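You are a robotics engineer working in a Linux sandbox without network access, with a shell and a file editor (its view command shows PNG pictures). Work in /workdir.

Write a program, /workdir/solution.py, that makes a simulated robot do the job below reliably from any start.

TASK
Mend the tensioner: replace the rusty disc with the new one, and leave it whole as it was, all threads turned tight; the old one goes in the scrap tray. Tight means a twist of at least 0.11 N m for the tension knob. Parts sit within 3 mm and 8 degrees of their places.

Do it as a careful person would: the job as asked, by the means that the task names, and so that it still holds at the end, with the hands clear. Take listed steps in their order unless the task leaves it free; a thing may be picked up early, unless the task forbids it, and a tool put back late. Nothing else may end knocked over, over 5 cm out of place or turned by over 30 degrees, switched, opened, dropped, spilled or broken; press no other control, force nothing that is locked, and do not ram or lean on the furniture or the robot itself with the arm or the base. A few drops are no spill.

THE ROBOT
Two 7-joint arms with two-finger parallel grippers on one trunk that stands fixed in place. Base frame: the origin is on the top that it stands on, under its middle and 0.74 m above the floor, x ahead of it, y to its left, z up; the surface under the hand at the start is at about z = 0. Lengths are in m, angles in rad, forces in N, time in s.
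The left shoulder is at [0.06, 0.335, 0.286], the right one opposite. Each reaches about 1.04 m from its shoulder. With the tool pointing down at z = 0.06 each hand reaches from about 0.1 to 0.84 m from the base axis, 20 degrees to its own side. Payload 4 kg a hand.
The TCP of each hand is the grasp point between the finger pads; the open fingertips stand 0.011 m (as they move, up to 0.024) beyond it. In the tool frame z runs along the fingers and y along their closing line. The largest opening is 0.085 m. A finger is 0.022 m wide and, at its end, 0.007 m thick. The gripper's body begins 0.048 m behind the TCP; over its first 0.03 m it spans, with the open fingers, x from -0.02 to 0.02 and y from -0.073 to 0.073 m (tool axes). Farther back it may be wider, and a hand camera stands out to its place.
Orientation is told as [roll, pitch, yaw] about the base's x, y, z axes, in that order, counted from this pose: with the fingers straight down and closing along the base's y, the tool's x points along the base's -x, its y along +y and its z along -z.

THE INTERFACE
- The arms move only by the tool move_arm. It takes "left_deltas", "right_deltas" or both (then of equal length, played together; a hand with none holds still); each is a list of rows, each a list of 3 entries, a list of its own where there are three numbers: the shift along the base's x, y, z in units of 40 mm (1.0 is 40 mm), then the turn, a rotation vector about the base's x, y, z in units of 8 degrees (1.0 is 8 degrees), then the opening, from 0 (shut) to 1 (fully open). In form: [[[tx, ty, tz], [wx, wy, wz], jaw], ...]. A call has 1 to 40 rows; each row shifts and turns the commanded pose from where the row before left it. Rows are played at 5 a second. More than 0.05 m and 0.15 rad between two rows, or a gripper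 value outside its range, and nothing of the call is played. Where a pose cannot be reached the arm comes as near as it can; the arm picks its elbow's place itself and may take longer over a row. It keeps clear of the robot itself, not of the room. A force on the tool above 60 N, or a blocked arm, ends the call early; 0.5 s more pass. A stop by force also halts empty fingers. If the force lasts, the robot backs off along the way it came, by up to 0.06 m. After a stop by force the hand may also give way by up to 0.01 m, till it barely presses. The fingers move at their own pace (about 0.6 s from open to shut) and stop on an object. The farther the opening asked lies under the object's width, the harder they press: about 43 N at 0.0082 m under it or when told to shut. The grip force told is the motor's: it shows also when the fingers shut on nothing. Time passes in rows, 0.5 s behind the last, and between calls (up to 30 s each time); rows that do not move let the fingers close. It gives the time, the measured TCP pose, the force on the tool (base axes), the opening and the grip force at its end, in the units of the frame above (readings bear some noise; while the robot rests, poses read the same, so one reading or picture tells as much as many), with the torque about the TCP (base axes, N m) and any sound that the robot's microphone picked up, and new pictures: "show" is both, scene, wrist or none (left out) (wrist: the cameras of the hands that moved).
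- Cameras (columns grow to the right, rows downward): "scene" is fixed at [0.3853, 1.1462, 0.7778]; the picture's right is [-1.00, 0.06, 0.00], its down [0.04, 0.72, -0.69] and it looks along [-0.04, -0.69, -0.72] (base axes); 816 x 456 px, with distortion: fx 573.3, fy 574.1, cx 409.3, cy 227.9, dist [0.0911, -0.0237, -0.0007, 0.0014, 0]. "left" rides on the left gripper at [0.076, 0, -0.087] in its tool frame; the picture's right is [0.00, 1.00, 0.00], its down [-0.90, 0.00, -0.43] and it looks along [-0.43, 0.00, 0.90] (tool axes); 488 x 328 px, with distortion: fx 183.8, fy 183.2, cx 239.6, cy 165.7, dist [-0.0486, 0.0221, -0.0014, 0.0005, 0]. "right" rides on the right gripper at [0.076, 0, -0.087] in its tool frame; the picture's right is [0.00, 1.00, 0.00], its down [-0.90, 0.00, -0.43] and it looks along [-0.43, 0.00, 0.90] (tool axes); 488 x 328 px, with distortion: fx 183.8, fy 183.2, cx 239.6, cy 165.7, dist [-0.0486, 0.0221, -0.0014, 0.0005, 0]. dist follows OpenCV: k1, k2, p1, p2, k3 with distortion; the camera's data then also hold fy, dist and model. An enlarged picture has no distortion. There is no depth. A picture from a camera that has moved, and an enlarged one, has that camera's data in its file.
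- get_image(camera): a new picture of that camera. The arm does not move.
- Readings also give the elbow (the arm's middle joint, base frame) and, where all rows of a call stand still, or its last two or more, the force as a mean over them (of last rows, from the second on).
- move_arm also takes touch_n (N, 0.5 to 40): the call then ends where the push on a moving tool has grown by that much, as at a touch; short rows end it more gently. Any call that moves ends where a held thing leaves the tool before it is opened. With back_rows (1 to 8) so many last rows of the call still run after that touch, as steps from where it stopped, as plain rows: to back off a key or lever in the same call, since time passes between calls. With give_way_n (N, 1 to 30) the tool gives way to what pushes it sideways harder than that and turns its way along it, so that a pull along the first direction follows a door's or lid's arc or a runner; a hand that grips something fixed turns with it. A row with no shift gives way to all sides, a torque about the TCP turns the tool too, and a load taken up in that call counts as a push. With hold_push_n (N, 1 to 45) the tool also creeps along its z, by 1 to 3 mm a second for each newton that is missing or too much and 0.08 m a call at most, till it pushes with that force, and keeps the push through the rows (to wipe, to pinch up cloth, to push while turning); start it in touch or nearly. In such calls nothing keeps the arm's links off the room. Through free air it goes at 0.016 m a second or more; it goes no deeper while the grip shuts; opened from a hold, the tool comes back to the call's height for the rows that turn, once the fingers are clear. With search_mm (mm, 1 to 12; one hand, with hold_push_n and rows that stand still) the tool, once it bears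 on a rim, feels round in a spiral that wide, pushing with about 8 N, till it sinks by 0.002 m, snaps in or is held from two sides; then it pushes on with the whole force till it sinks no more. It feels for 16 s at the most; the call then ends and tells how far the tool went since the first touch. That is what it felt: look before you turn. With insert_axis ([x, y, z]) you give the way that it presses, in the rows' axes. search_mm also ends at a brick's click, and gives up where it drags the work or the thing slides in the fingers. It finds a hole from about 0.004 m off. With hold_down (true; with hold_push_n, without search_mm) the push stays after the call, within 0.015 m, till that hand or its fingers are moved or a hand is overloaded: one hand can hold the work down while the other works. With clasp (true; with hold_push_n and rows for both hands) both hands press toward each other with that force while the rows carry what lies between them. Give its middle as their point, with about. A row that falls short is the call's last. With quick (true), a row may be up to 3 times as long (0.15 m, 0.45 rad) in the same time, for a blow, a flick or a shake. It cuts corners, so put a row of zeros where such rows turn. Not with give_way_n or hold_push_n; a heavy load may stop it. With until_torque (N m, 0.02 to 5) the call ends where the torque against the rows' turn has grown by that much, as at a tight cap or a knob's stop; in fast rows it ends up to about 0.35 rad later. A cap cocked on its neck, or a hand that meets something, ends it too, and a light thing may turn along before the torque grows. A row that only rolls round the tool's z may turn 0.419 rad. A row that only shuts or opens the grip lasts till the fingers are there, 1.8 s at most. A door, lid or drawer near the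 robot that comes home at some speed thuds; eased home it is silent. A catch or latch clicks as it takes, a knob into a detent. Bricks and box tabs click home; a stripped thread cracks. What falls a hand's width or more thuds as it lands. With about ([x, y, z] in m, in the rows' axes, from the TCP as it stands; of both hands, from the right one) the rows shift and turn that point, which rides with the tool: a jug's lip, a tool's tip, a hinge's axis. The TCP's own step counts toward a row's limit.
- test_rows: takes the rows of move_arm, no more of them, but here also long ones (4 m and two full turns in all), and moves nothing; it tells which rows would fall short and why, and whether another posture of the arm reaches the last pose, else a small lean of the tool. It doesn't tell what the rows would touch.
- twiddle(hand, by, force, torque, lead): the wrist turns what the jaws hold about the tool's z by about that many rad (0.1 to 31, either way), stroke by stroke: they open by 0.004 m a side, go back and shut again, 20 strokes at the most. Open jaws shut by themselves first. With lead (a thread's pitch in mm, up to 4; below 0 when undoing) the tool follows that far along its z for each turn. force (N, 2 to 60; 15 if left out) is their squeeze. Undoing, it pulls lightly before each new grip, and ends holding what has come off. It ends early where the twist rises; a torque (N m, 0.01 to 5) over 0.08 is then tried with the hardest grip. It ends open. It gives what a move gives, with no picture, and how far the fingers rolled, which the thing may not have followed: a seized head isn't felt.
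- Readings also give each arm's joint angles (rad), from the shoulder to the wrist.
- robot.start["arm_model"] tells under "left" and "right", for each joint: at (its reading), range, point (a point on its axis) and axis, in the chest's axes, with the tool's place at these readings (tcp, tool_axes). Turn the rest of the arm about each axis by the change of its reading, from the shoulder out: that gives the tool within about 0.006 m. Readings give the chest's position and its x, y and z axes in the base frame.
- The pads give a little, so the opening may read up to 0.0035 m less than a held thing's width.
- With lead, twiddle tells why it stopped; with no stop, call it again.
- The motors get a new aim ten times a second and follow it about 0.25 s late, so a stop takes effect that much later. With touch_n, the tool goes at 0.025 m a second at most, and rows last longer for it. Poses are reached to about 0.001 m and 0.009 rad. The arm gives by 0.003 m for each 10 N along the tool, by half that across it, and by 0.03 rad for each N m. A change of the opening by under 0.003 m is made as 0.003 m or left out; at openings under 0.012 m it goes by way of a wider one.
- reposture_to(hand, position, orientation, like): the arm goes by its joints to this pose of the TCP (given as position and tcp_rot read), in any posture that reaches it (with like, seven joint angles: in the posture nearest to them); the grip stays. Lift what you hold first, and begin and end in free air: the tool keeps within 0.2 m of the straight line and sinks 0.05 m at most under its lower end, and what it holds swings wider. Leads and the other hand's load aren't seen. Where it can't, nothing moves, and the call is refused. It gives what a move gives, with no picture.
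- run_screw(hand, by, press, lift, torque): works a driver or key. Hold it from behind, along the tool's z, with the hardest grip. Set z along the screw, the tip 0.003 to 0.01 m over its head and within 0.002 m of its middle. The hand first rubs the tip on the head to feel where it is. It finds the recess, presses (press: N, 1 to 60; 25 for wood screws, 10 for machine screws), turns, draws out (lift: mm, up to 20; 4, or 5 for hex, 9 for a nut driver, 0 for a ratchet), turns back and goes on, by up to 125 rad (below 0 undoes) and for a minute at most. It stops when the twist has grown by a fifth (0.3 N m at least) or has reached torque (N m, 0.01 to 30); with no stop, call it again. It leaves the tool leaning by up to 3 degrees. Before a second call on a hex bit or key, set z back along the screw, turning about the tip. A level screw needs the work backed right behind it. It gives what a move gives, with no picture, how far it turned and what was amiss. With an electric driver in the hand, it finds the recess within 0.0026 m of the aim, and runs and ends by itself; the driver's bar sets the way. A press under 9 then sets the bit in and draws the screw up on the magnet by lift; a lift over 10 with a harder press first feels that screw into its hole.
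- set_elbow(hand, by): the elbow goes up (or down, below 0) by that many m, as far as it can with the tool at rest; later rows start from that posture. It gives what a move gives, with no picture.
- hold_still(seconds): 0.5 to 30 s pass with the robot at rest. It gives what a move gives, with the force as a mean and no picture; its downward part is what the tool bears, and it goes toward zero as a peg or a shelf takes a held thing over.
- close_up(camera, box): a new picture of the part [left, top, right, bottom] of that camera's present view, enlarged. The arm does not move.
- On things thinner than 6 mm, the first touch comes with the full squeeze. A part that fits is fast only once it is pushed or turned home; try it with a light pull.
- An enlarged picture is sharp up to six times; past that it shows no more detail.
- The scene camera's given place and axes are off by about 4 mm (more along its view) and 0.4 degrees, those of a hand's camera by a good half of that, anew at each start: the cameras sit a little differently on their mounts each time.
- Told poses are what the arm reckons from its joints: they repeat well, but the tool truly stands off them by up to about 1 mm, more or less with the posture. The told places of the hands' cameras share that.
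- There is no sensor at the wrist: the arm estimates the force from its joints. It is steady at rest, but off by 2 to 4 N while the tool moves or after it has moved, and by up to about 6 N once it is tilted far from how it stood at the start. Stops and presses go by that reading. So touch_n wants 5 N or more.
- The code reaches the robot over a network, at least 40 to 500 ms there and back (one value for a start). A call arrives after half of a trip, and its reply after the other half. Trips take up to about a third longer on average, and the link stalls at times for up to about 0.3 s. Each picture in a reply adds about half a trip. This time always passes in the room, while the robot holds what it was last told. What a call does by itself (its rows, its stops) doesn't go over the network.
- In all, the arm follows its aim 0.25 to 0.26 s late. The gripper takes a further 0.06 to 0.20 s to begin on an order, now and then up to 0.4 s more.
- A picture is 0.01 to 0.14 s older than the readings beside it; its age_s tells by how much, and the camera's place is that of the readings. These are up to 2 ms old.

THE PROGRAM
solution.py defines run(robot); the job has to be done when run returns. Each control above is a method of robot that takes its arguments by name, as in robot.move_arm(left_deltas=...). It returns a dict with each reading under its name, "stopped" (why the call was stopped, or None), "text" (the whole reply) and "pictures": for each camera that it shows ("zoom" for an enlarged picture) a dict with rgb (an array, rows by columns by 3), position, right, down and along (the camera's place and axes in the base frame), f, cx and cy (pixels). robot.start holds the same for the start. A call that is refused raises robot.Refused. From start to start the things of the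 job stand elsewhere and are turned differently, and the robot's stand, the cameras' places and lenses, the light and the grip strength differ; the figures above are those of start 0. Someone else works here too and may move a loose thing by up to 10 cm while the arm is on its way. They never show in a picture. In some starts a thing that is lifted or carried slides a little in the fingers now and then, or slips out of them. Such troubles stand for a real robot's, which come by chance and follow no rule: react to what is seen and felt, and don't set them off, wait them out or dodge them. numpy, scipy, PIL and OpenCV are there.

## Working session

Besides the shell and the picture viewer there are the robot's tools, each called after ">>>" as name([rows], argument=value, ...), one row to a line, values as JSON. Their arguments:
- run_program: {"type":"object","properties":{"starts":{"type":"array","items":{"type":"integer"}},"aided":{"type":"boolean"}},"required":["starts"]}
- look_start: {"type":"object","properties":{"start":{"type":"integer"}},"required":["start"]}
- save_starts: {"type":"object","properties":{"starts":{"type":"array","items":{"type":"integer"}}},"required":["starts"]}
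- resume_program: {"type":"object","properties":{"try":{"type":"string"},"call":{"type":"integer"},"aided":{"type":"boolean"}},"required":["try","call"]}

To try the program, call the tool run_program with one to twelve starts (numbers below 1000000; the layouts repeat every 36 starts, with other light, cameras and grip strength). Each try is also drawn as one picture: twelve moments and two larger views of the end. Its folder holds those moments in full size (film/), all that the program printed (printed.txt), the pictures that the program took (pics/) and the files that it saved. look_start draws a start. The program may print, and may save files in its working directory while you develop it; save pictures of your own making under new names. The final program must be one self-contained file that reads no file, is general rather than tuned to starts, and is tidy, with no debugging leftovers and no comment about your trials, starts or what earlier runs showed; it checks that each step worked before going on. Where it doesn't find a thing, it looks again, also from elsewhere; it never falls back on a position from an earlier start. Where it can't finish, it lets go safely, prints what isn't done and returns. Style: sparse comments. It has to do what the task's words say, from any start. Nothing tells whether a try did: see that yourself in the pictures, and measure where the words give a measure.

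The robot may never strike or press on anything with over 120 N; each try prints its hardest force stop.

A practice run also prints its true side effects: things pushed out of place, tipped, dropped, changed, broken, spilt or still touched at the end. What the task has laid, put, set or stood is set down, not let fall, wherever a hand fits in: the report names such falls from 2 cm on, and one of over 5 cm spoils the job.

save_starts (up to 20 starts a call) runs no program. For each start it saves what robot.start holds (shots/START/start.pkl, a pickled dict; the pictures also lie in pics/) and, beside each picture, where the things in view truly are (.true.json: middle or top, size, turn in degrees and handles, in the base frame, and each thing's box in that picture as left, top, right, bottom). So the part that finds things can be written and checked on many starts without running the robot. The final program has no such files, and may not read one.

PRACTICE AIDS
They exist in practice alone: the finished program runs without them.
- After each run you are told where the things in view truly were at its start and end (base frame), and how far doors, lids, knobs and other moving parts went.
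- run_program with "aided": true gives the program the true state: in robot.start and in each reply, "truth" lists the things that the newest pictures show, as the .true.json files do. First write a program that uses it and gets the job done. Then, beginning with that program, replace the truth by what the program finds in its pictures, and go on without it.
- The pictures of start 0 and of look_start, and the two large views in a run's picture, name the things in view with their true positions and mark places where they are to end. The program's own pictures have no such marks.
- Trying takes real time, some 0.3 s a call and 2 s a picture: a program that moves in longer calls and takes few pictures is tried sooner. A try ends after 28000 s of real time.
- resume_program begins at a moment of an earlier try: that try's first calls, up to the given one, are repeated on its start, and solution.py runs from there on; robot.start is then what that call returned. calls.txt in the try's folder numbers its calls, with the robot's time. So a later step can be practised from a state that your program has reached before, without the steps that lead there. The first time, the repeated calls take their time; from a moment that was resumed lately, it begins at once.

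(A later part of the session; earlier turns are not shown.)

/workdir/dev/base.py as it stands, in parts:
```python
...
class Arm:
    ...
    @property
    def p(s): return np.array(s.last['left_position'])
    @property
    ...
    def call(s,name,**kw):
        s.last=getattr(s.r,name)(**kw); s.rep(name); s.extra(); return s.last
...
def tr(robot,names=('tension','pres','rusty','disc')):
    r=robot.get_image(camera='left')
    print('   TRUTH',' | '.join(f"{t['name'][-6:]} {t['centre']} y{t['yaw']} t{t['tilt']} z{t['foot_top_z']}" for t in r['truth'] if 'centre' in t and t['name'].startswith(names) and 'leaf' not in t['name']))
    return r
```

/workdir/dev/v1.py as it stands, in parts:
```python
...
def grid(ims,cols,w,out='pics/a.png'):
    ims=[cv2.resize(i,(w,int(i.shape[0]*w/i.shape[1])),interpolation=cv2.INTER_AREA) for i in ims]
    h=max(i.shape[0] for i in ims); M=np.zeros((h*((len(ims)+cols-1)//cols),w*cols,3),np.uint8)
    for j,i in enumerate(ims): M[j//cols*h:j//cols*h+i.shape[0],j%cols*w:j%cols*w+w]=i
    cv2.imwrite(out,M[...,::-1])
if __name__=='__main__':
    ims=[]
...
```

View /workdir/pics/a.png

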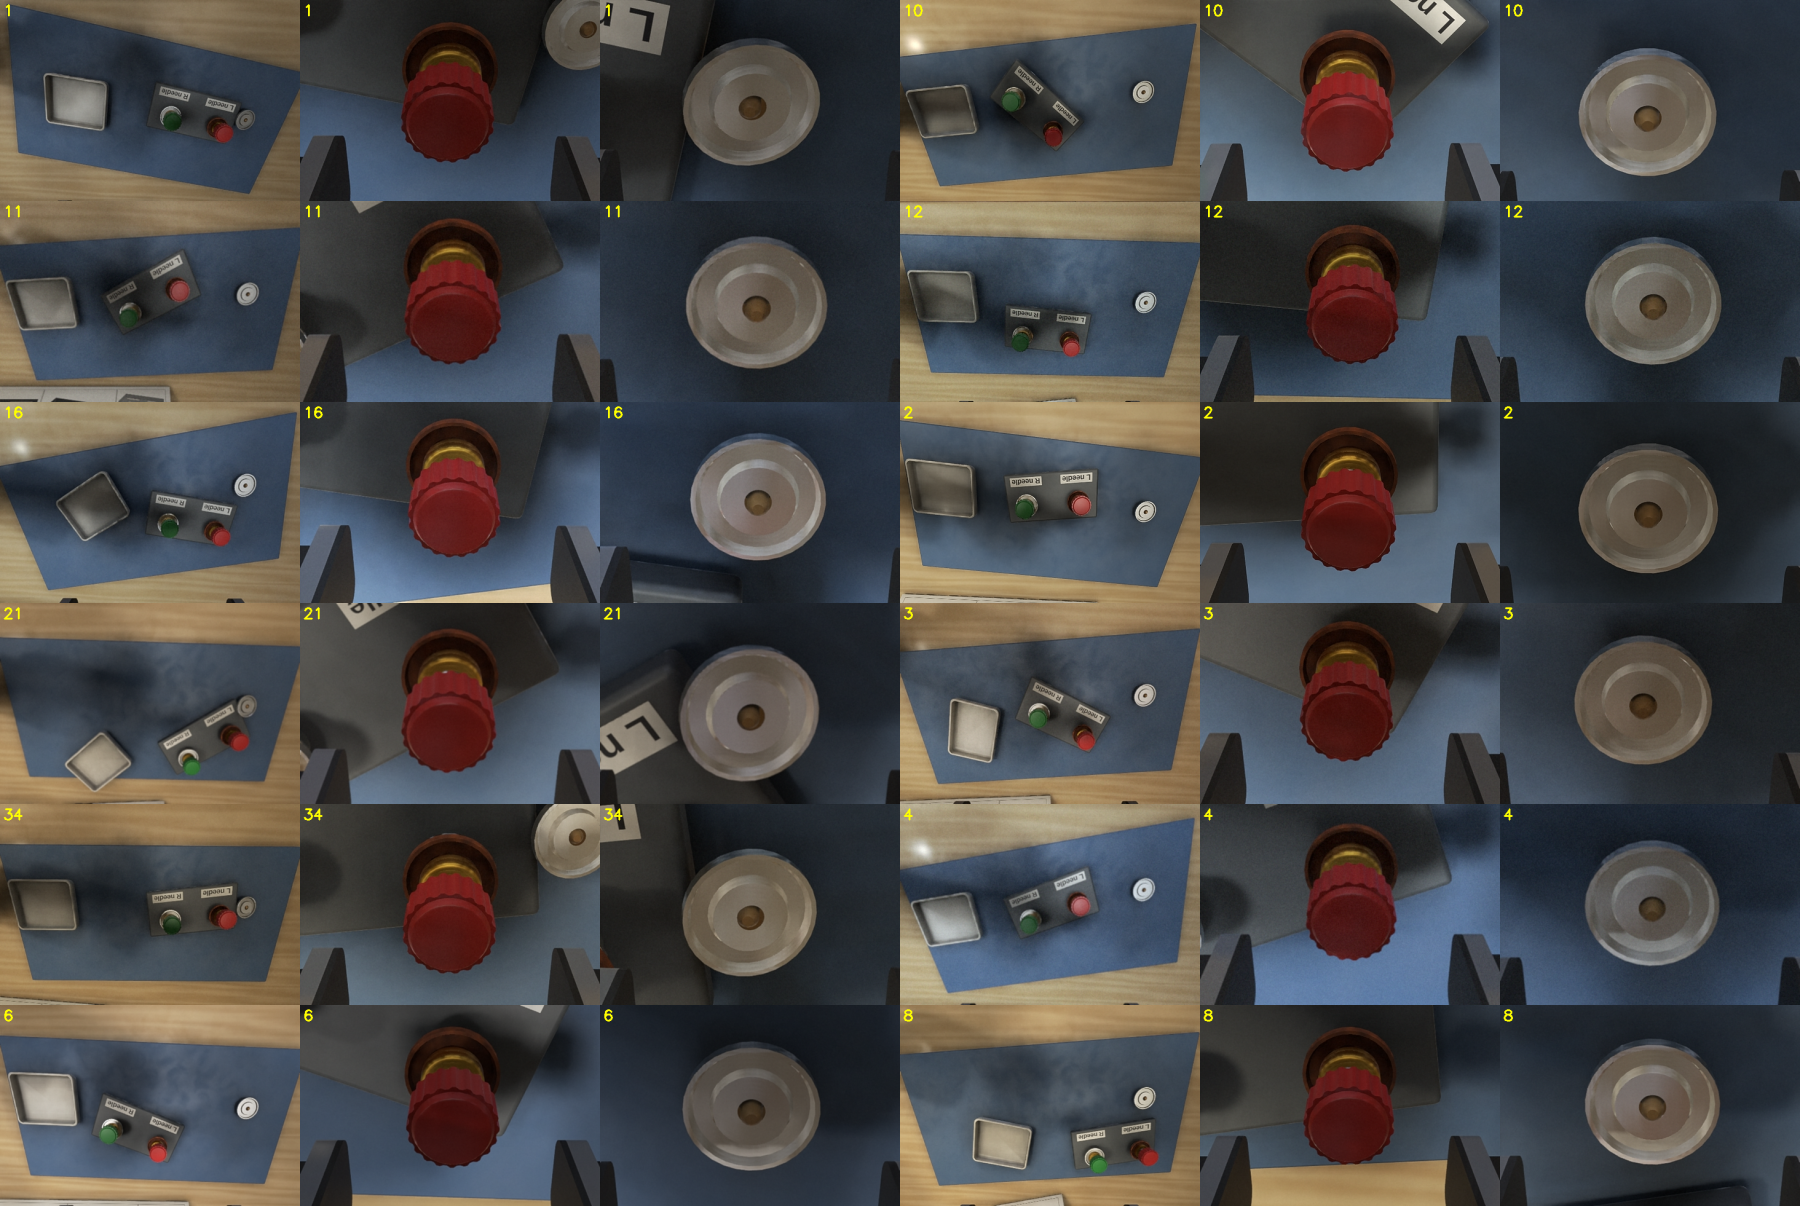

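```bash
cd /workdir; cat > dev/p1_vision.py <<'E'
"""Mends the thread tensioner with the left arm, guided by its hand camera."""
from dataclasses import dataclass

import cv2
import numpy as np
from scipy import ndimage
from scipy.optimize import least_squares, minimize
from scipy.spatial.transform import Rotation

MM = 0.001
UP = np.array([0.0, 0.0, 1.0])


def unit(v):
    return v / np.linalg.norm(v, axis=-1, keepdims=True)


def at(xy, z):
    return np.array([xy[0], xy[1], z])


def turned(rotvec):
    return Rotation.from_rotvec(rotvec).as_matrix()


def heading(angle):
    return np.array([np.cos(angle), np.sin(angle), 0.0])


def wrapped(angle):
    return (angle + np.pi) % (2 * np.pi) - np.pi


def gap(a, b):
    return float(np.hypot(a[0] - b[0], a[1] - b[1]))


class View:
    """A picture with its camera; mount is the camera's shift and turn in its own axes."""

    def __init__(self, picture, mount=np.zeros(6)):
        self.picture = picture
        self.rgb = np.asarray(picture["rgb"], np.float32)
        axes = np.array([picture["right"], picture["down"], picture["along"]], float).T
        self.eye = np.array(picture["position"], float) + axes @ mount[:3]
        self.axes = axes @ turned(mount[3:])
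        self.focal = np.array([picture["f"], picture.get("fy", picture["f"])])
        self.middle = np.array([picture["cx"], picture["cy"]])
        self.dist = picture.get("dist")
        self.tensors = {}

    def project(self, points):
        local = (points - self.eye) @ self.axes
        q = local[..., :2] / np.maximum(local[..., 2:], 1e-4)
        if self.dist is not None:
            k1, k2, p1, p2, k3 = self.dist
            x, y = np.moveaxis(np.clip(q, -2, 2), -1, 0)
            r2 = x * x + y * y
            k = 1 + r2 * (k1 + r2 * (k2 + r2 * k3))
            q = np.stack([x * k + 2 * p1 * x * y + p2 * (r2 + 2 * x * x),
                          y * k + 2 * p2 * x * y + p1 * (r2 + 2 * y * y)], -1)
        return q * self.focal + self.middle

    def sample(self, points, image=None):
        """Values at a 2-D array of points; NaN outside the picture."""
        uv = self.project(points).astype(np.float32)
        return cv2.remap(self.rgb if image is None else image, uv[..., 0], uv[..., 1],
                         cv2.INTER_LINEAR, borderMode=cv2.BORDER_CONSTANT,
                         borderValue=(np.nan,) * 4)

    def pixels_per_m(self, point):
        return self.focal[0] / max((point - self.eye) @ self.axes[:, 2], 0.02)

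    def tensor(self, channel, sigma):
        key = (channel, round(sigma, 1))
        if key not in self.tensors:
            image = cv2.GaussianBlur(channel(self.rgb), (0, 0), key[1])
            image = image.reshape(*image.shape[:2], -1)
            gy, gx = np.gradient(image * key[1] * 2.5, axis=(0, 1))
            self.tensors[key] = np.stack([(gx * gx).sum(-1), (gx * gy).sum(-1),
                                          (gy * gy).sum(-1)], -1).astype(np.float32)
        return self.tensors[key]


def shades(rgb):
    """Brightness and two colour contrasts, scaled so that a clear edge is about 1."""
    r, g, b = np.moveaxis(np.log(rgb + 20), -1, 0)
    return np.stack([(r + g + b) / 1.5, (r - g) * 3, (g - b) * 3], -1)


def ratios(rgb):
    r, g, b = np.moveaxis(np.log(np.maximum(rgb, 0) + 8), -1, 0)
    return r - g, g - b


def ramp(x, low, high):
    return np.clip((x - low) / (high - low), 0, 1)


def redness(rgb):
    rg, gb = ratios(rgb)
    return ramp(rg - 1.5 * np.maximum(gb, 0), 0.15, 0.6)


def greenness(rgb):
    rg, gb = ratios(rgb)
    return ramp(np.minimum(-rg, gb), 0.08, 0.35)


def ring(centre, axis, radius, eye, side=0, count=64):
    """Points and tangents of a circle; side 1 keeps the arc toward the eye, -1 the other."""
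    sight = eye - centre
    near = sight - axis * (sight @ axis)
    reach = np.linalg.norm(near)
    near = near / max(reach, 1e-9)
    across = np.cross(axis, near)
    half = np.arccos(min(1.0, radius / max(reach, 1e-9)))
    first, last = {0: (0, 2 * np.pi), 1: (-half, half), -1: (half, 2 * np.pi - half)}[side]
    n = count if side == 0 else count // 2
    a = (first + (last - first) * (np.arange(n) + 0.5) / n)[:, None]
    return (centre + radius * (np.cos(a) * near + np.sin(a) * across),
            np.cos(a) * across - np.sin(a) * near)


def flanks(centre, axis, radius, length, eye, count):
    """Points and tangents of a cylinder's two side outlines."""
    sight = eye - centre
    near = sight - axis * (sight @ axis)
    reach = max(np.linalg.norm(near), 1e-9)
    near = near / reach
    c = min(1.0, radius / reach)
    along = np.linspace(-0.45, 0.45, count)[:, None] * length * axis
    points = [centre + along + radius * (c * near + s * np.sqrt(1 - c * c) * np.cross(axis, near))
              for s in (-1, 1)]
    return np.vstack(points), np.tile(axis, (2 * count, 1))


def joined(curves):
    return np.vstack([c[0] for c in curves]), np.vstack([c[1] for c in curves])


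def edge_support(view, channel, blur, points, tangents, shifts=np.zeros((1, 3))):
    """How well the picture's edges follow the curve, for each shift of it (0 to 1)."""
    sigma = max(0.8, blur * view.pixels_per_m(points[0]))
    t = view.project(points + 1e-4 * tangents) - view.project(points)
    tx, ty = unit(t + 1e-12).T
    j = np.nan_to_num(view.sample(points + shifts[:, None], view.tensor(channel, sigma)))
    normal = np.sqrt(np.abs(j[..., 0] * ty * ty - 2 * j[..., 1] * tx * ty + j[..., 2] * tx * tx))
    lengthwise = np.sqrt(np.abs(j[..., 0] * tx * tx + 2 * j[..., 1] * tx * ty + j[..., 2] * ty * ty))
    return (normal / (normal + 0.5) - 0.7 * lengthwise / (lengthwise + 0.5)).mean(-1)


def lattice(reach, step):
    s = np.arange(-round(reach / step), round(reach / step) + 1) * step
    return np.stack([*np.meshgrid(s, s), np.zeros((len(s),) * 2)], -1)
E
cat > dev/dims.py <<'E'
exec(open('dev/p1_vision.py').read())
import pickle,glob,json
from PIL import Image
sys_path=None
def load(run,n):
    p=json.load(open(glob.glob(f'runs/{run}/pics/{n:03d}_*.json')[0])); p['rgb']=np.array(Image.open(glob.glob(f'runs/{run}/pics/{n:03d}_*.png')[0]).convert('RGB')); return p
def circ(v,c,r,ch=shades,reach=0.005,side=0):
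    for blur,rc,st in ((0.5*MM,reach,0.4*MM),(0.2*MM,0.6*MM,0.05*MM)):
        S=lattice(rc,st).reshape(-1,3); s=edge_support(v,ch,blur,*ring(c,UP,r,v.eye,side),S); c=c+S[s.argmax()]
    return c,s.max()
if __name__=='__main__':
    import sys; sys.path.insert(0,'dev'); from v1 import grid
    ims=[]
    for run,n,c,r in [('003_start0',12,(0.554,0.726,0.027),17),('007_start0',50,(0.396,0.596,0.025),11.5),('007_start0',67,(0.435,0.643,0.0245),7),('007_start0',84,(0.472,0.690,0.017),11),('007_start0',88,(0.559,0.579,0.080),2.2),('007_start0',94,(0.559,0.579,0.041),14)]:
        v=View(load(run,n)); c,s=circ(v,np.array(c),r*MM); print(n,c,s)
        R=max(r*1.35,6); G=lattice(R*MM,R*MM/300)+c
        im=np.nan_to_num(v.sample(G)).clip(0,255).astype(np.uint8).copy()
        for k in range(1,int(R)):
            for a in (0,1.57,3.14,4.71):
                cv2.circle(im,(int(300+k*300/R*np.cos(a-0.8)),int(300+k*300/R*np.sin(a-0.8))),2 if k%5 else 4,(0,255,0),-1)
        ims.append(im)
    grid(ims,3,520)
E
python3 dev/dims.py
```

```text
12 [0.55275 0.72755 0.027  ] 0.5951815261524602
50 [0.39805 0.597   0.025  ] 0.31467329093126906
67 [0.43735 0.64415 0.0245 ] 0.39144173428766593
84 [0.47455 0.69055 0.017  ] 0.6192068710655374
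88 [0.56155 0.5789  0.08   ] 0.31825743895698866
94 [0.5616 0.5804 0.041 ] 0.31471442338688826
```

View /workdir/pics/a.png

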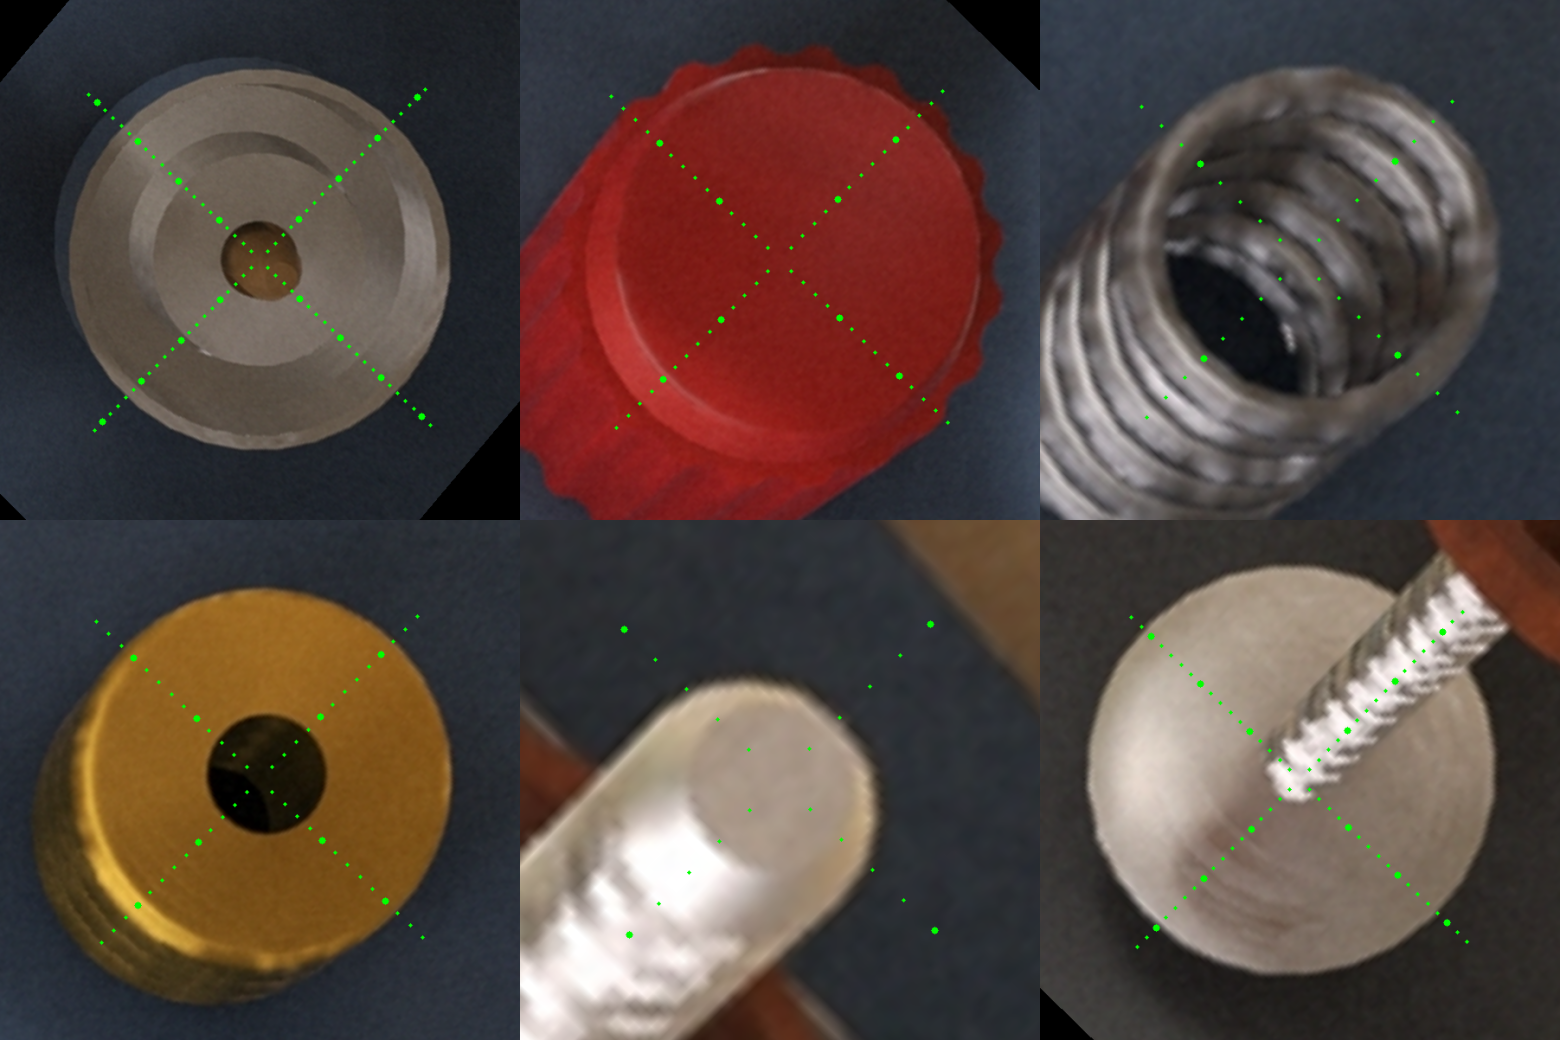

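```bash
cd /workdir; cat > dev/p2_parts.py <<'E'


@dataclass(frozen=True)
class Shape:
    """A turned part, in mm. Rings are (radius, depth under the face, side)."""

    name: str
    radius: float
    height: float
    top: tuple
    bottom: tuple
    channel: object = shades
    blur: float = 0.2
    flank_points: int = 8

    def outline(self, centre, axis, eye):
        facing_top = (eye - centre) @ axis >= 0
        axis = axis if facing_top else -axis
        face = centre + axis * self.height / 2 * MM
        curves = [ring(face - axis * depth * MM, axis, r * MM, eye, side)
                  for r, depth, side in (self.top if facing_top else self.bottom)]
        curves.append(flanks(centre, axis, self.radius * MM, self.height * MM, eye,
                             self.flank_points))
        return joined(curves)


DISC_RINGS = ((17, 0, 0), (3.5, 0, 0), (9.5, 0, -1), (17, 6, 1))
COLLAR_RINGS = ((11, 0.7, -1), (10.3, 0, 1), (3.4, 0, 0), (11, 7.6, 1))
SPRING_RINGS = ((7, 0.7, -1), (5.4, 0.4, 1), (7, 14.6, 1))
KNOB_TOP = ((12.8, 2.0, -1), (12.8, 15.7, 1))
KNOB_BOTTOM = ((12.8, 0.3, -1), (12.8, 14.0, 1))
POST_RINGS = ((1.9, 0, 0), (3, 1.4, -1))

NEW_DISC = Shape("new disc", 17, 6, DISC_RINGS, DISC_RINGS, flank_points=2)
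RUSTY_DISC = Shape("rusty disc", 17, 6, DISC_RINGS, DISC_RINGS, flank_points=2)
COLLAR = Shape("collar", 11, 8, COLLAR_RINGS, COLLAR_RINGS, flank_points=4)
SPRING = Shape("spring", 6.9, 15.4, SPRING_RINGS, SPRING_RINGS, blur=0.3, flank_points=16)
RED_KNOB = Shape("red knob", 13, 16, KNOB_TOP, KNOB_BOTTOM, redness, 0.45)
GREEN_KNOB = Shape("green knob", 13, 16, KNOB_TOP, KNOB_BOTTOM, greenness, 0.45)
POST = Shape("post", 3, 20, POST_RINGS, POST_RINGS, blur=0.15, flank_points=40)


@dataclass
class Pose:
    centre: np.ndarray
    axis: np.ndarray
    score: float = 0.0

    @property
    def tilt(self):
        return float(np.arccos(np.clip(self.axis[2], -1, 1)))


def slide_fit(view, shape, centre, axis=UP, reach=5 * MM):
    """The best place for the shape in the level plane through centre."""
    centre = np.array(centre, float)
    coarse = max(0.6 * MM, 1.2 / view.pixels_per_m(centre))
    for blur, span, step in ((coarse, reach, coarse), (shape.blur * MM, 1.5 * coarse, coarse / 4),
                             (shape.blur * MM, coarse / 4, coarse / 16)):
        shifts = lattice(span, step).reshape(-1, 3)
        support = edge_support(view, shape.channel, blur, *shape.outline(centre, axis, view.eye),
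                               shifts)
        centre = centre + shifts[support.argmax()]
    return Pose(centre, axis, float(support.max()))


def free_fit(views, shape, pose, tilts, lift=True):
    """Refines a pose; it may turn about the axes in tilts and, with lift, change its height."""
    sight = views[0].eye - pose.centre
    moves = np.array([[1, 0, 0], [0, 1, 0], 3 * sight / sight[2]][:3 if lift else 2]) * MM
    tilts = np.reshape(tilts, (-1, 3)) * 0.08

    def unpack(x):
        return pose.centre + x[:len(moves)] @ moves, turned(x[len(moves):] @ tilts) @ pose.axis

    def cost(x, blur):
        centre, axis = unpack(x)
        return -np.mean([edge_support(v, shape.channel, blur, *shape.outline(centre, axis, v.eye))[0]
                         for v in views])

    x = np.zeros(len(moves) + len(tilts))
    for blur, size in ((0.6 * MM, 1.0), (shape.blur * MM, 0.4), (shape.blur * MM, 0.2)):
        simplex = np.vstack([x, x + size * np.eye(len(x))])
        found = minimize(cost, x, (blur,), "Nelder-Mead",
                         options={"initial_simplex": simplex, "xatol": 0.02, "fatol": 1e-4})
        x = found.x
    return Pose(*unpack(x), -found.fun)


def solve_mount(pictures, shape, centre):
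    """The hand camera's mounting error, from views of one part from all round."""
    views = [View(p) for p in pictures]
    marks = [v.project(slide_fit(v, shape, centre, reach=8 * MM).centre) for v in views]
    spread = np.array([2.5 * MM] * 3 + [0.004] * 3)

    def residuals(x):
        point = at(centre[:2] + x[6:] * MM, centre[2])
        views = [View(p, x[:6] * spread) for p in pictures]
        misses = [(v.project(point) - m) / v.pixels_per_m(point) for v, m in zip(views, marks)]
        return np.concatenate([np.ravel(misses) / (0.15 * MM), x[:6]])

    found = least_squares(residuals, np.zeros(8), loss="soft_l1", f_scale=2.0, diff_step=None)
    miss = np.abs(found.fun[:-6]).max() * 0.15 * MM
    return found.x[:6] * spread, at(centre[:2] + found.x[6:] * MM, centre[2]), miss
E
cat > dev/lib.py <<'E'
import glob,json,pickle,sys,time
from PIL import Image
for _f in sorted(glob.glob('dev/p[0-9]_*.py')): exec(compile(open(_f).read(),_f,'exec'))
sys.path.insert(0,'dev'); from v1 import grid
np.set_printoptions(precision=2,suppress=True,linewidth=200)
def load(run,n):
    p=json.load(open(glob.glob(f'runs/{run}/pics/{n:03d}_*.json')[0])); p['rgb']=np.array(Image.open(glob.glob(f'runs/{run}/pics/{n:03d}_*.png')[0]).convert('RGB')); return p
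def draw(v,items,label='',crop=None,size=400):
    pts=[v.project(sh.outline(p.centre,p.axis,v.eye)[0]) for sh,p in items]
    im=v.rgb.astype(np.uint8)
    if crop:
        a=np.vstack(pts); c=(a.min(0)+a.max(0))/2; h=(a.max(0)-a.min(0)).max()*crop/2
        k=size/(2*h); M=np.array([[k,0,size/2-k*c[0]],[0,k,size/2-k*c[1]]]); im=cv2.warpAffine(im,M,(size,size),flags=cv2.INTER_CUBIC)
        pts=[(q-c)*k+size/2 for q in pts]
    im=im.copy()
    for q in pts:
        for u in q: cv2.circle(im,(int(u[0]*8),int(u[1]*8)),10,(0,255,0),-1,cv2.LINE_AA,3)
    cv2.putText(im,label,(4,20),0,0.6,(255,255,0),2)
    return im
E
cat > dev/t1.py <<'E'
exec(open('dev/lib.py').read())
for f in sorted(glob.glob('runs/009*/log.pkl')):
    L=pickle.load(open(f,'rb')); T=L[0]['truth']
    P=np.array([t for t in T if t['name']=='rusty disc'][0]['centre']); P[2]=0.078
    t=time.time()
    m,c,miss=solve_mount([l['zoom'] for l in L[1:6]],RED_KNOB,P)
    nd=min([t for t in T if t['name']=='disc'],key=lambda t:t['centre'][2]); N=np.array(nd['centre'])
    vs=[View(l['zoom'],m) for l in (L[7],L[6])]
    p=slide_fit(vs[0],NEW_DISC,at(N,0.024)); q=free_fit(vs[:1],NEW_DISC,p,[[1,0,0],[0,1,0]])
    k=free_fit([View(L[3]['zoom'],m)],RED_KNOB,Pose(c,UP),[])
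    print(f[8:17],'m',m*1000,'miss %.2f'%(miss*1000),'K',(c-P)*1000,'kz %.1f s%.2f'%((k.centre-c)[2]*1000,k.score),'N',(q.centre-N)*1000,'tilt %.1f/%d'%(np.degrees(q.tilt),nd['tilt']),'s %.2f %.2f'%(p.score,q.score),'%.1fs'%(time.time()-t))
E
python3 dev/t1.py
```

```text
_start1/l m [ 0.09  1.3  -0.06 -0.59 -0.85 -0.43] miss 0.14 K [-0.57 -1.27  0.  ] kz 5.0 s0.45 N [ 0.63 -1.31 -1.99] tilt 9.6/10 s 0.34 0.50 0.4s
_start10/ m [ 1.34 -1.38  0.4   0.36  1.88  0.72] miss 0.26 K [ 0.48 -0.05  0.  ] kz 3.6 s0.47 N [ 1.48 -1.35 -2.73] tilt 2.5/0 s 0.44 0.48 0.5s
_start11/ m [ 0.33  1.24  1.63 -1.29 -3.15 -1.81] miss 0.36 K [0.33 0.03 0.  ] kz 7.6 s0.45 N [ 0.05 -0.44  0.57] tilt 2.5/0 s 0.45 0.49 0.5s
_start12/ m [ 0.29  1.41 -2.4   1.44  1.11  0.71] miss 0.15 K [0.32 0.11 0.  ] kz 6.1 s0.46 N [ 0.63 -0.05 -0.01] tilt 1.1/0 s 0.47 0.48 0.5s
_start16/ m [-0.79  3.23 -2.06  0.39 -3.13 -1.15] miss 0.19 K [ 0.4  -0.84  0.  ] kz 5.3 s0.45 N [ 1.36 -1.29 -1.58] tilt 1.8/0 s 0.50 0.51 0.4s
_start2/l m [0.65 0.27 0.34 0.11 0.36 0.01] miss 0.65 K [-0.3  -0.18  0.  ] kz 6.4 s0.45 N [ 0.65 -1.    0.19] tilt 2.2/0 s 0.47 0.50 0.5s
_start21/ m [-0.03 -0.66 -1.38  3.71  2.    1.28] miss 1.06 K [-0.33 -0.24  0.  ] kz 7.7 s0.47 N [-0.94  0.42  2.23] tilt 13.8/13 s 0.39 0.54 0.5s
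_start3/l m [ 2.48  2.45 -0.16 -0.99 -0.5  -0.76] miss 0.14 K [0.31 0.53 0.  ] kz 4.0 s0.46 N [ 1.12 -1.27 -2.5 ] tilt 2.2/0 s 0.45 0.48 0.5s
_start34/ m [ 0.64 -0.71 -1.83  1.6   0.9   0.11] miss 0.29 K [-0.29  0.    0.  ] kz 6.5 s0.45 N [ 0.34 -0.46 -1.17] tilt 10.1/10 s 0.40 0.52 0.5s
_start4/l m [ 0.66  1.73 -2.08  1.35 -3.23 -1.55] miss 0.14 K [-0.26  0.33  0.  ] kz 2.7 s0.46 N [ 1.42 -1.34 -3.63] tilt 2.2/0 s 0.44 0.47 0.5s
_start6/l m [-0.18  1.39 -1.84  1.22  1.1   0.75] miss 0.20 K [0.54 0.04 0.  ] kz 5.4 s0.46 N [ 0.28 -0.82 -0.55] tilt 2.5/0 s 0.47 0.49 0.5s
_start8/l m [ 0.45  1.6  -1.07  0.05 -1.34 -0.69] miss 0.28 K [-0.47 -0.33  0.  ] kz 2.1 s0.46 N [ 1.15 -1.65 -4.16] tilt 1.7/0 s 0.43 0.50 0.4s
```

```bash
cd /workdir; cat > dev/t2.py <<'E'
exec(open('dev/lib.py').read())
D=[]
for f in sorted(glob.glob('runs/009*/log.pkl')):
    L=pickle.load(open(f,'rb')); T=L[0]['truth']
    P=np.array([t for t in T if t['name']=='rusty disc'][0]['centre']); P[2]=0.078
    D.append((L,P,T))
def prof(v,c,depth,side,rs,ch,blur): return np.array([edge_support(v,ch,blur*MM,*ring(c-UP*depth*MM,UP,r*MM,v.eye,side))[0] for r in rs])
for r in (12.8,13.1,13.3,13.5):
  for d in (2.0,):
    K=Shape('k',r+0.1,16,((r,d,-1),(r,15.7,1)),(),redness,0.45)
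    out=[];pf=0;pn=0;pt=0;pr=0
    rs=np.arange(10,11.6,0.1)
    for L,P,T in D:
        m,c,miss=solve_mount([l['zoom'] for l in L[1:6]],K,P)
        vs=[View(l['zoom'],m) for l in L[2:6]]
        k=[free_fit([v],K,Pose(c,UP),[]) for v in vs[:2]]
        # offset of the sharp top ring and of the rusty rim, along the sight
        offs=[]
        for v in vs:
            n=unit(at(c-v.eye,0)); S=np.arange(-1.5,1.5,0.05)[:,None]*MM*n
            a=edge_support(v,shades,0.15*MM,*ring(at(c,0.086),UP,10.75*MM,v.eye,0),S)
            b=edge_support(v,shades,0.15*MM,*ring(at(c,0.041),UP,17*MM,v.eye,1),S)
            offs.append([S[a.argmax()]@n*1000,S[b.argmax()]@n*1000])
        out.append([miss*1000,np.mean([(q.centre-c)[2]*1000 for q in k]),k[0].score,*np.median(offs,0),*m[:3]*1000])
    out=np.array(out); print(r,d,'mean',out.mean(0),'sd',out.std(0),'maxmiss',out[:,0].max())
E
python3 dev/t2.py
```

```text
12.8 2.0 mean [ 0.33  5.31  0.45  0.38  0.7   0.46  0.99 -0.76] sd [0.27 1.5  0.01 0.21 0.34 0.79 1.3  1.37] maxmiss 1.0729052236911591
13.1 2.0 mean [ 0.2   2.52  0.45  0.25  0.64  0.55  0.89 -0.66] sd [0.06 1.66 0.01 0.19 0.35 0.75 1.36 1.26] maxmiss 0.33689815814807894
13.3 2.0 mean [ 0.18  0.76  0.45  0.19  0.58  0.55  0.83 -0.67] sd [0.06 1.49 0.01 0.17 0.31 0.75 1.35 1.37] maxmiss 0.3284069493361442
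13.5 2.0 mean [ 0.18 -1.16  0.45  0.11  0.51  0.56  0.78 -0.65] sd [0.05 1.74 0.01 0.2  0.34 0.74 1.35 1.3 ] maxmiss 0.2760263885148743
```

```bash
cd /workdir; sed -i 's/^KNOB_TOP = .*/KNOB_TOP = ((13.4, 2.3, -1), (13.4, 15.8, 1))/; s/^KNOB_BOTTOM = .*/KNOB_BOTTOM = ((13.4, 0.2, -1), (13.4, 13.7, 1))/; s/knob", 13, 16/knob", 13.4, 16/' dev/p2_parts.py
cat > dev/t3.py <<'E'
exec(open('dev/lib.py').read())
def scan(data,r0,d0,side,dr=1.0,dd=2.0,blur=0.12):
    rs=r0+np.arange(-dr,dr+.01,0.1); ds=d0+np.arange(-dd,dd+.01,0.2); M=0
    for v,top in data:
        M=M+np.array([edge_support(v,shades,blur*MM,*ring(top,UP,r*MM,v.eye,side),-ds[:,None]*MM*UP) for r in rs])
    i,j=np.unravel_index(M.argmax(),M.shape); print('  ',r0,d0,side,'-> r %.1f d %.1f s %.2f'%(rs[i],ds[j],M.max()/len(data)))
data=[]
TOP=Shape('t',17,6,((17,0,0),(16.99,0,0)),(),flank_points=1)
for f in sorted(glob.glob('runs/009*/log.pkl')):
    L=pickle.load(open(f,'rb')); T=L[0]['truth']
    nd=min([t for t in T if t['name']=='disc'],key=lambda t:t['centre'][2]); N=np.array(nd['centre'])
    if nd['tilt']: continue
    P=np.array([t for t in T if t['name']=='rusty disc'][0]['centre']); P[2]=0.078
    m,c,miss=solve_mount([l['zoom'] for l in L[1:6]],RED_KNOB,P)
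    v=View(L[7]['zoom'],m); p=slide_fit(v,TOP,at(N,0.024)); p=free_fit([v],TOP,p,[]); q=free_fit([v],TOP,p,[[1,0,0],[0,1,0]])
    print((p.centre-N)*1000,np.degrees(q.axis[:2]),end=';'); data.append((v,p.centre+3*MM*UP))
print('disc')
for a in [(17,0,1),(17,0,-1),(3.5,0,0),(3.5,0,1),(9.5,0,0),(9.5,0,-1),(15.8,0,0),(17,6,1)]: scan(data,*a)
def multi(sh,items):
    out=[]
    for n,c in items:
        v=View(load('007_start0',n),np.array([0,0.002,0.001,0,0,0])); p=slide_fit(v,sh,np.array(c)); p=free_fit([v],sh,p,[]); print(n,(p.centre-c)*1000,'%.2f'%p.score,end='; '); out.append((v,p.centre+sh.height/2*MM*UP)); ims.append(draw(v,[(sh,p)],str(n),1.4))
    print(sh.name); return out
ims=[]
d=multi(COLLAR,[(84,(0.472,0.690,0.013)),(77,(0.559,0.579,0.104)),(70,(0.559,0.579,0.051))])
for a in [(11,.7,-1),(10.3,0,1),(3.4,0,0),(11,7.6,1)]: scan(d[:2],*a)
d=multi(SPRING,[(67,(0.435,0.643,0.0167)),(59,(0.559,0.579,0.105)),(53,(0.559,0.579,0.0627))])
for a in [(7,.7,-1),(5.4,0.4,1),(7,14.6,1)]: scan(d[:2],*a)
d=multi(POST,[(88,(0.559,0.579,0.070)),(70,(0.559,0.579,0.070)),(57,(0.559,0.579,0.070)),(59,(0.559,0.579,0.070))])
for a in [(1.9,0,0),(3,1.4,-1)]: scan(d,*a,dr=0.5,dd=1)
grid(ims,5,330)
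E
python3 dev/t3.py
```

```text
[ 0.38 -0.21 -0.61] [0.82 1.28];[-0.69  1.01  3.04] [ 0.04 -0.26];[0.19 0.44 0.52] [0.14 0.26];[ 0.4  -0.38  0.21] [-0.07  0.06];[ 0.17 -0.44  0.65] [0.71 0.71];[ 0.09 -0.23 -0.48] [0.87 0.87];[-0.    0.13 -0.51] [ 0.14 -0.08];[-0.71  0.18  1.39] [-0.3  0.4];[ 0.25 -0.72 -2.48] [0.73 0.13];disc
   17 0 1 -> r 17.0 d -0.0 s 0.51
   17 0 -1 -> r 17.0 d -0.0 s 0.59
   3.5 0 0 -> r 3.5 d -0.0 s 0.53
   3.5 0 1 -> r 3.4 d 0.2 s 0.60
   9.5 0 0 -> r 9.5 d -0.0 s 0.25
   9.5 0 -1 -> r 9.4 d -0.2 s 0.22
   15.8 0 0 -> r 16.8 d -0.2 s 0.47
   17 6 1 -> r 16.8 d 4.6 s 0.43
84 [ 4.44 -1.4  -0.04] 0.59; 77 [ 4.89 -1.19 -0.53] 0.47; 70 [ 4.31 -1.75 -1.05] 0.39; collar
   11 0.7 -1 -> r 10.7 d 0.3 s 0.60
   10.3 0 1 -> r 10.9 d 0.8 s 0.39
   3.4 0 0 -> r 3.4 d -0.0 s 0.52
   11 7.6 1 -> r 11.0 d 7.8 s 0.49
67 [ 5.6  -1.98 -2.36] 0.48; 59 [ 5.45 -2.01 -2.39] 0.39; 53 [ 4.2  -1.45 -1.49] 0.47; spring
   7 0.7 -1 -> r 6.7 d 0.1 s 0.45
   5.4 0.4 1 -> r 5.4 d 1.0 s 0.38
   7 14.6 1 -> r 6.7 d 15.0 s 0.41
88 [ 3.33 -1.04  1.44] 0.51; 70 [ 3.08 -0.73  2.04] 0.51; 57 [-14.75  11.19  23.61] 0.25; 59 [1.77 0.46 5.08] 0.48; post
   1.9 0 0 -> r 2.0 d -0.2 s 0.26
   3 1.4 -1 -> r 3.0 d 1.6 s 0.51
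```

View /workdir/pics/a.png

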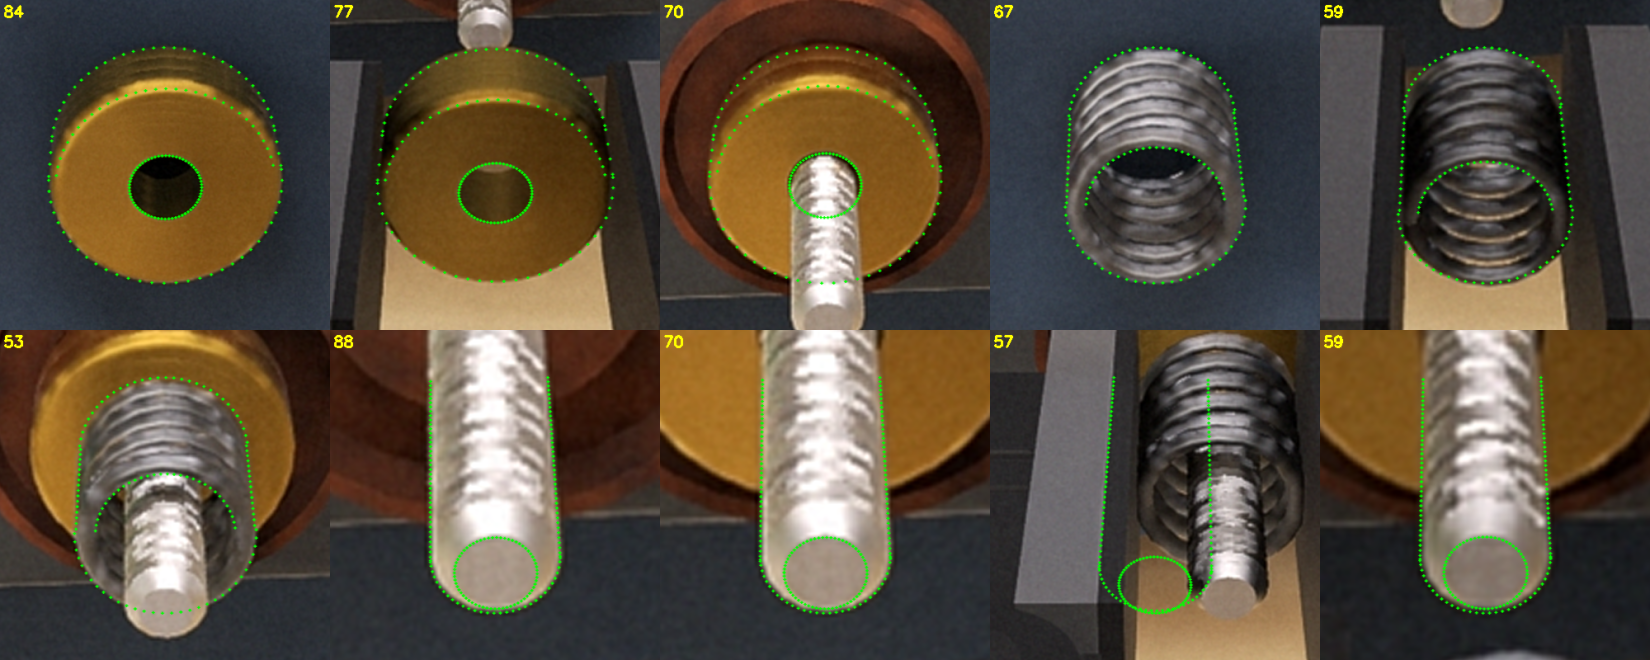

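```bash
cd /workdir; tail -6 runs/008_start0/calls.txt
python3 - <<'E'
import re
s=open('dev/p2_parts.py').read()
s=re.sub(r'DISC_RINGS = .*','DISC_RINGS = ((17, 0, 0), (3.45, 0, 0), (9.5, 0, -1), (17, 4.4, 1))',s,1)
s=re.sub(r'COLLAR_RINGS = .*','COLLAR_RINGS = ((10.9, 0.6, -1), (10.9, 0.8, 1), (3.4, 0, 0), (11, 7.8, 1))',s,1)
s=re.sub(r'SPRING_RINGS = .*','SPRING_RINGS = ((6.85, 0.5, -1), (5.4, 0.8, 1), (6.85, 14.8, 1))',s,1)
s=re.sub(r'POST_RINGS = .*','POST_RINGS = ((1.95, 0, 0), (3, 1.6, -1))',s,1)
s=s.replace('"spring", 6.9','"spring", 6.8').replace('"post", 3, 20, POST_RINGS, POST_RINGS, blur=0.15, flank_points=40','"post", 3, 10, POST_RINGS, POST_RINGS, blur=0.15, flank_points=24')
open('dev/p2_parts.py','w').write(s)
E
cat dev/base.py > solution.py; cat >> solution.py <<'E'
def run(robot):
    a=Arm(robot)
    for t in (0.16,0.2,0.25,0.3,0.4,0.5):
        print('torque',t)
        a.call('twiddle',hand='left',by=1.0,force=40,lead=1.0,torque=t)
        tr(robot,('tension k','tensioner'))
E
```

```text
187 648.7 s twiddle
188 649.1 s get_image
189 687.0 s twiddle
190 687.4 s get_image
191 688.1 s close_up
192 689.7 s move_arm<stdin>:3: DeprecationWarning: 'count' is passed as positional argument
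<stdin>:4: DeprecationWarning: 'count' is passed as positional argument
<stdin>:5: DeprecationWarning: 'count' is passed as positional argument
<stdin>:6: DeprecationWarning: 'count' is passed as positional argument
```

>>> resume_program(try="runs/008_start0", call=189, aided=true)

```text
start 0: the program ran to its end; ended at 766 s after 12 calls; force stops 0; side effects: none; picture: runs/010_start0/film.png
truly, at the start (base frame, m): tensioner plate middle [0.525, 0.556, 0.045], turned -133.0 degrees; disc middle [0.554, 0.726, 0.024], turned -129.0 degrees; pressure collar middle [0.558, 0.58, 0.051], turned -133.0 degrees; tension spring middle [0.558, 0.58, 0.062], turned -133.0 degrees; disc middle [0.504, 0.521, 0.044], turned -133.0 degrees; pressure collar middle [0.504, 0.521, 0.051], turned -133.0 degrees; tension spring middle [0.504, 0.521, 0.062], turned -133.0 degrees; tension knob middle [0.558, 0.58, 0.078], turned -133.0 degrees; tension knob middle [0.504, 0.521, 0.078], turned -133.0 degrees; rusty disc middle [0.558, 0.58, 0.044], turned -133.0 degrees; scrap top [0.342, 0.467, 0.013], turned -129.0 degrees; scrap tray middle [0.342, 0.467, 0.02], turned -129.0 degrees; tensioner leaflet middle [0.518, 0.215, 0.133], turned -126.0 degrees; repair board middle [0.476, 0.583, 0.016], turned -129.0 degrees
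truly, at the end (base frame, m): tensioner plate middle [0.526, 0.555, 0.045], turned -134.0 degrees; disc middle [0.56, 0.579, 0.044], turned -129.0 degrees; pressure collar middle [0.56, 0.578, 0.051], turned -134.0 degrees; tension spring middle [0.558, 0.579, 0.062], turned -141.0 degrees; disc middle [0.504, 0.521, 0.044], turned -134.0 degrees; pressure collar middle [0.504, 0.521, 0.051], turned -134.0 degrees; tension spring middle [0.504, 0.521, 0.062], turned -134.0 degrees; tension knob middle [0.56, 0.578, 0.078], turned -161.0 degrees; tension knob middle [0.504, 0.521, 0.078], turned -134.0 degrees; rusty disc middle [0.342, 0.467, 0.016], turned -126.0 degrees; scrap top [0.342, 0.467, 0.013], turned -129.0 degrees; repair board middle [0.475, 0.584, 0.016], turned -129.0 degrees; scrap tray middle [0.342, 0.467, 0.02], turned -129.0 degrees; tensioner leaflet middle [0.518, 0.215, 0.133], turned -126.0 degrees
ob [0.504, 0.521, 0.078] y-134.0 t0 z[0.07, 0.086]
torque 0.2
twiddle t 712.6 p [0.5598, 0.5777, 0.1025] r [-0.007, 0.005, 3.049] F [-1.4, -0.9, -0.2] T [0.13, -0.31, -0.09] w 0.04 gf 0.1 j7 0.538 stop the twist at the wrist rose to the torque asked for
   > fingers rolled: 0.035
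   > strokes: 2
   > stopped: the twist at the wrist rose to the torque asked for
   TRUTH  plate [0.526, 0.555, 0.045] y-134.0 t0 z[0.009, 0.08] | n knob [0.56, 0.578, 0.078] y-146.0 t0 z[0.07, 0.086] | n knob [0.504, 0.521, 0.078] y-134.0 t0 z[0.07, 0.086]
torque 0.25
twiddle t 725.6 p [0.5599, 0.5776, 0.1025] r [-0.005, 0.005, 3.03] F [-2.6, -0.2, 2.0] T [0.13, -0.37, -0.13] w 0.0388 gf 0.2 j7 0.555 stop the twist at the wrist rose to the torque asked for
   > fingers rolled: 0.017
   > strokes: 2
   > stopped: the twist at the wrist rose to the torque asked for
   TRUTH  plate [0.526, 0.555, 0.045] y-134.0 t0 z[0.009, 0.08] | n knob [0.56, 0.578, 0.078] y-150.0 t0 z[0.07, 0.086] | n knob [0.504, 0.521, 0.078] y-134.0 t0 z[0.07, 0.086]
torque 0.3
twiddle t 738.6 p [0.5601, 0.5776, 0.1026] r [-0.005, 0.005, 3.002] F [-1.1, -2.2, 0.4] T [0.43, -0.14, -0.14] w 0.0388 gf 0.1 j7 0.579 stop the twist at the wrist rose to the torque asked for
   > fingers rolled: 0.017
   > strokes: 2
   > stopped: the twist at the wrist rose to the torque asked for
   TRUTH  plate [0.526, 0.555, 0.045] y-134.0 t0 z[0.009, 0.08] | n knob [0.56, 0.578, 0.078] y-152.0 t0 z[0.07, 0.086] | n knob [0.504, 0.521, 0.078] y-134.0 t0 z[0.07, 0.086]
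torque 0.4
twiddle t 751.7 p [0.5608, 0.5773, 0.1025] r [-0.005, 0.005, 2.941] F [-1.2, -0.1, 0.1] T [0.14, -0.31, -0.25] w 0.0388 gf 0.2 j7 0.63 stop the twist at the wrist rose to the torque asked for
   > fingers rolled: 0.017
   > strokes: 2
   > stopped: the twist at the wrist rose to the torque asked for
   TRUTH  plate [0.526, 0.555, 0.045] y-134.0 t0 z[0.009, 0.08] | n knob [0.56, 0.578, 0.078] y-156.0 t0 z[0.07, 0.086] | n knob [0.504, 0.521, 0.078] y-134.0 t0 z[0.07, 0.086]
torque 0.5
twiddle t 764.9 p [0.5611, 0.5774, 0.1025] r [-0.005, 0.005, 2.824] F [-0.9, -2.4, -0.4] T [0.31, -0.09, -0.19] w 0.0388 gf 0.1 j7 0.728 stop the twist at the wrist rose to the torque asked for
   > fingers rolled: 0.017
   > strokes: 2
   > stopped: the twist at the wrist rose to the torque asked for
   TRUTH  plate [0.526, 0.555, 0.045] y-134.0 t0 z[0.009, 0.08] | n knob [0.56, 0.578, 0.078] y-161.0 t0 z[0.07, 0.086] | n knob [0.504, 0.521, 0.078] y-134.0 t0 z[0.07, 0.086]
```

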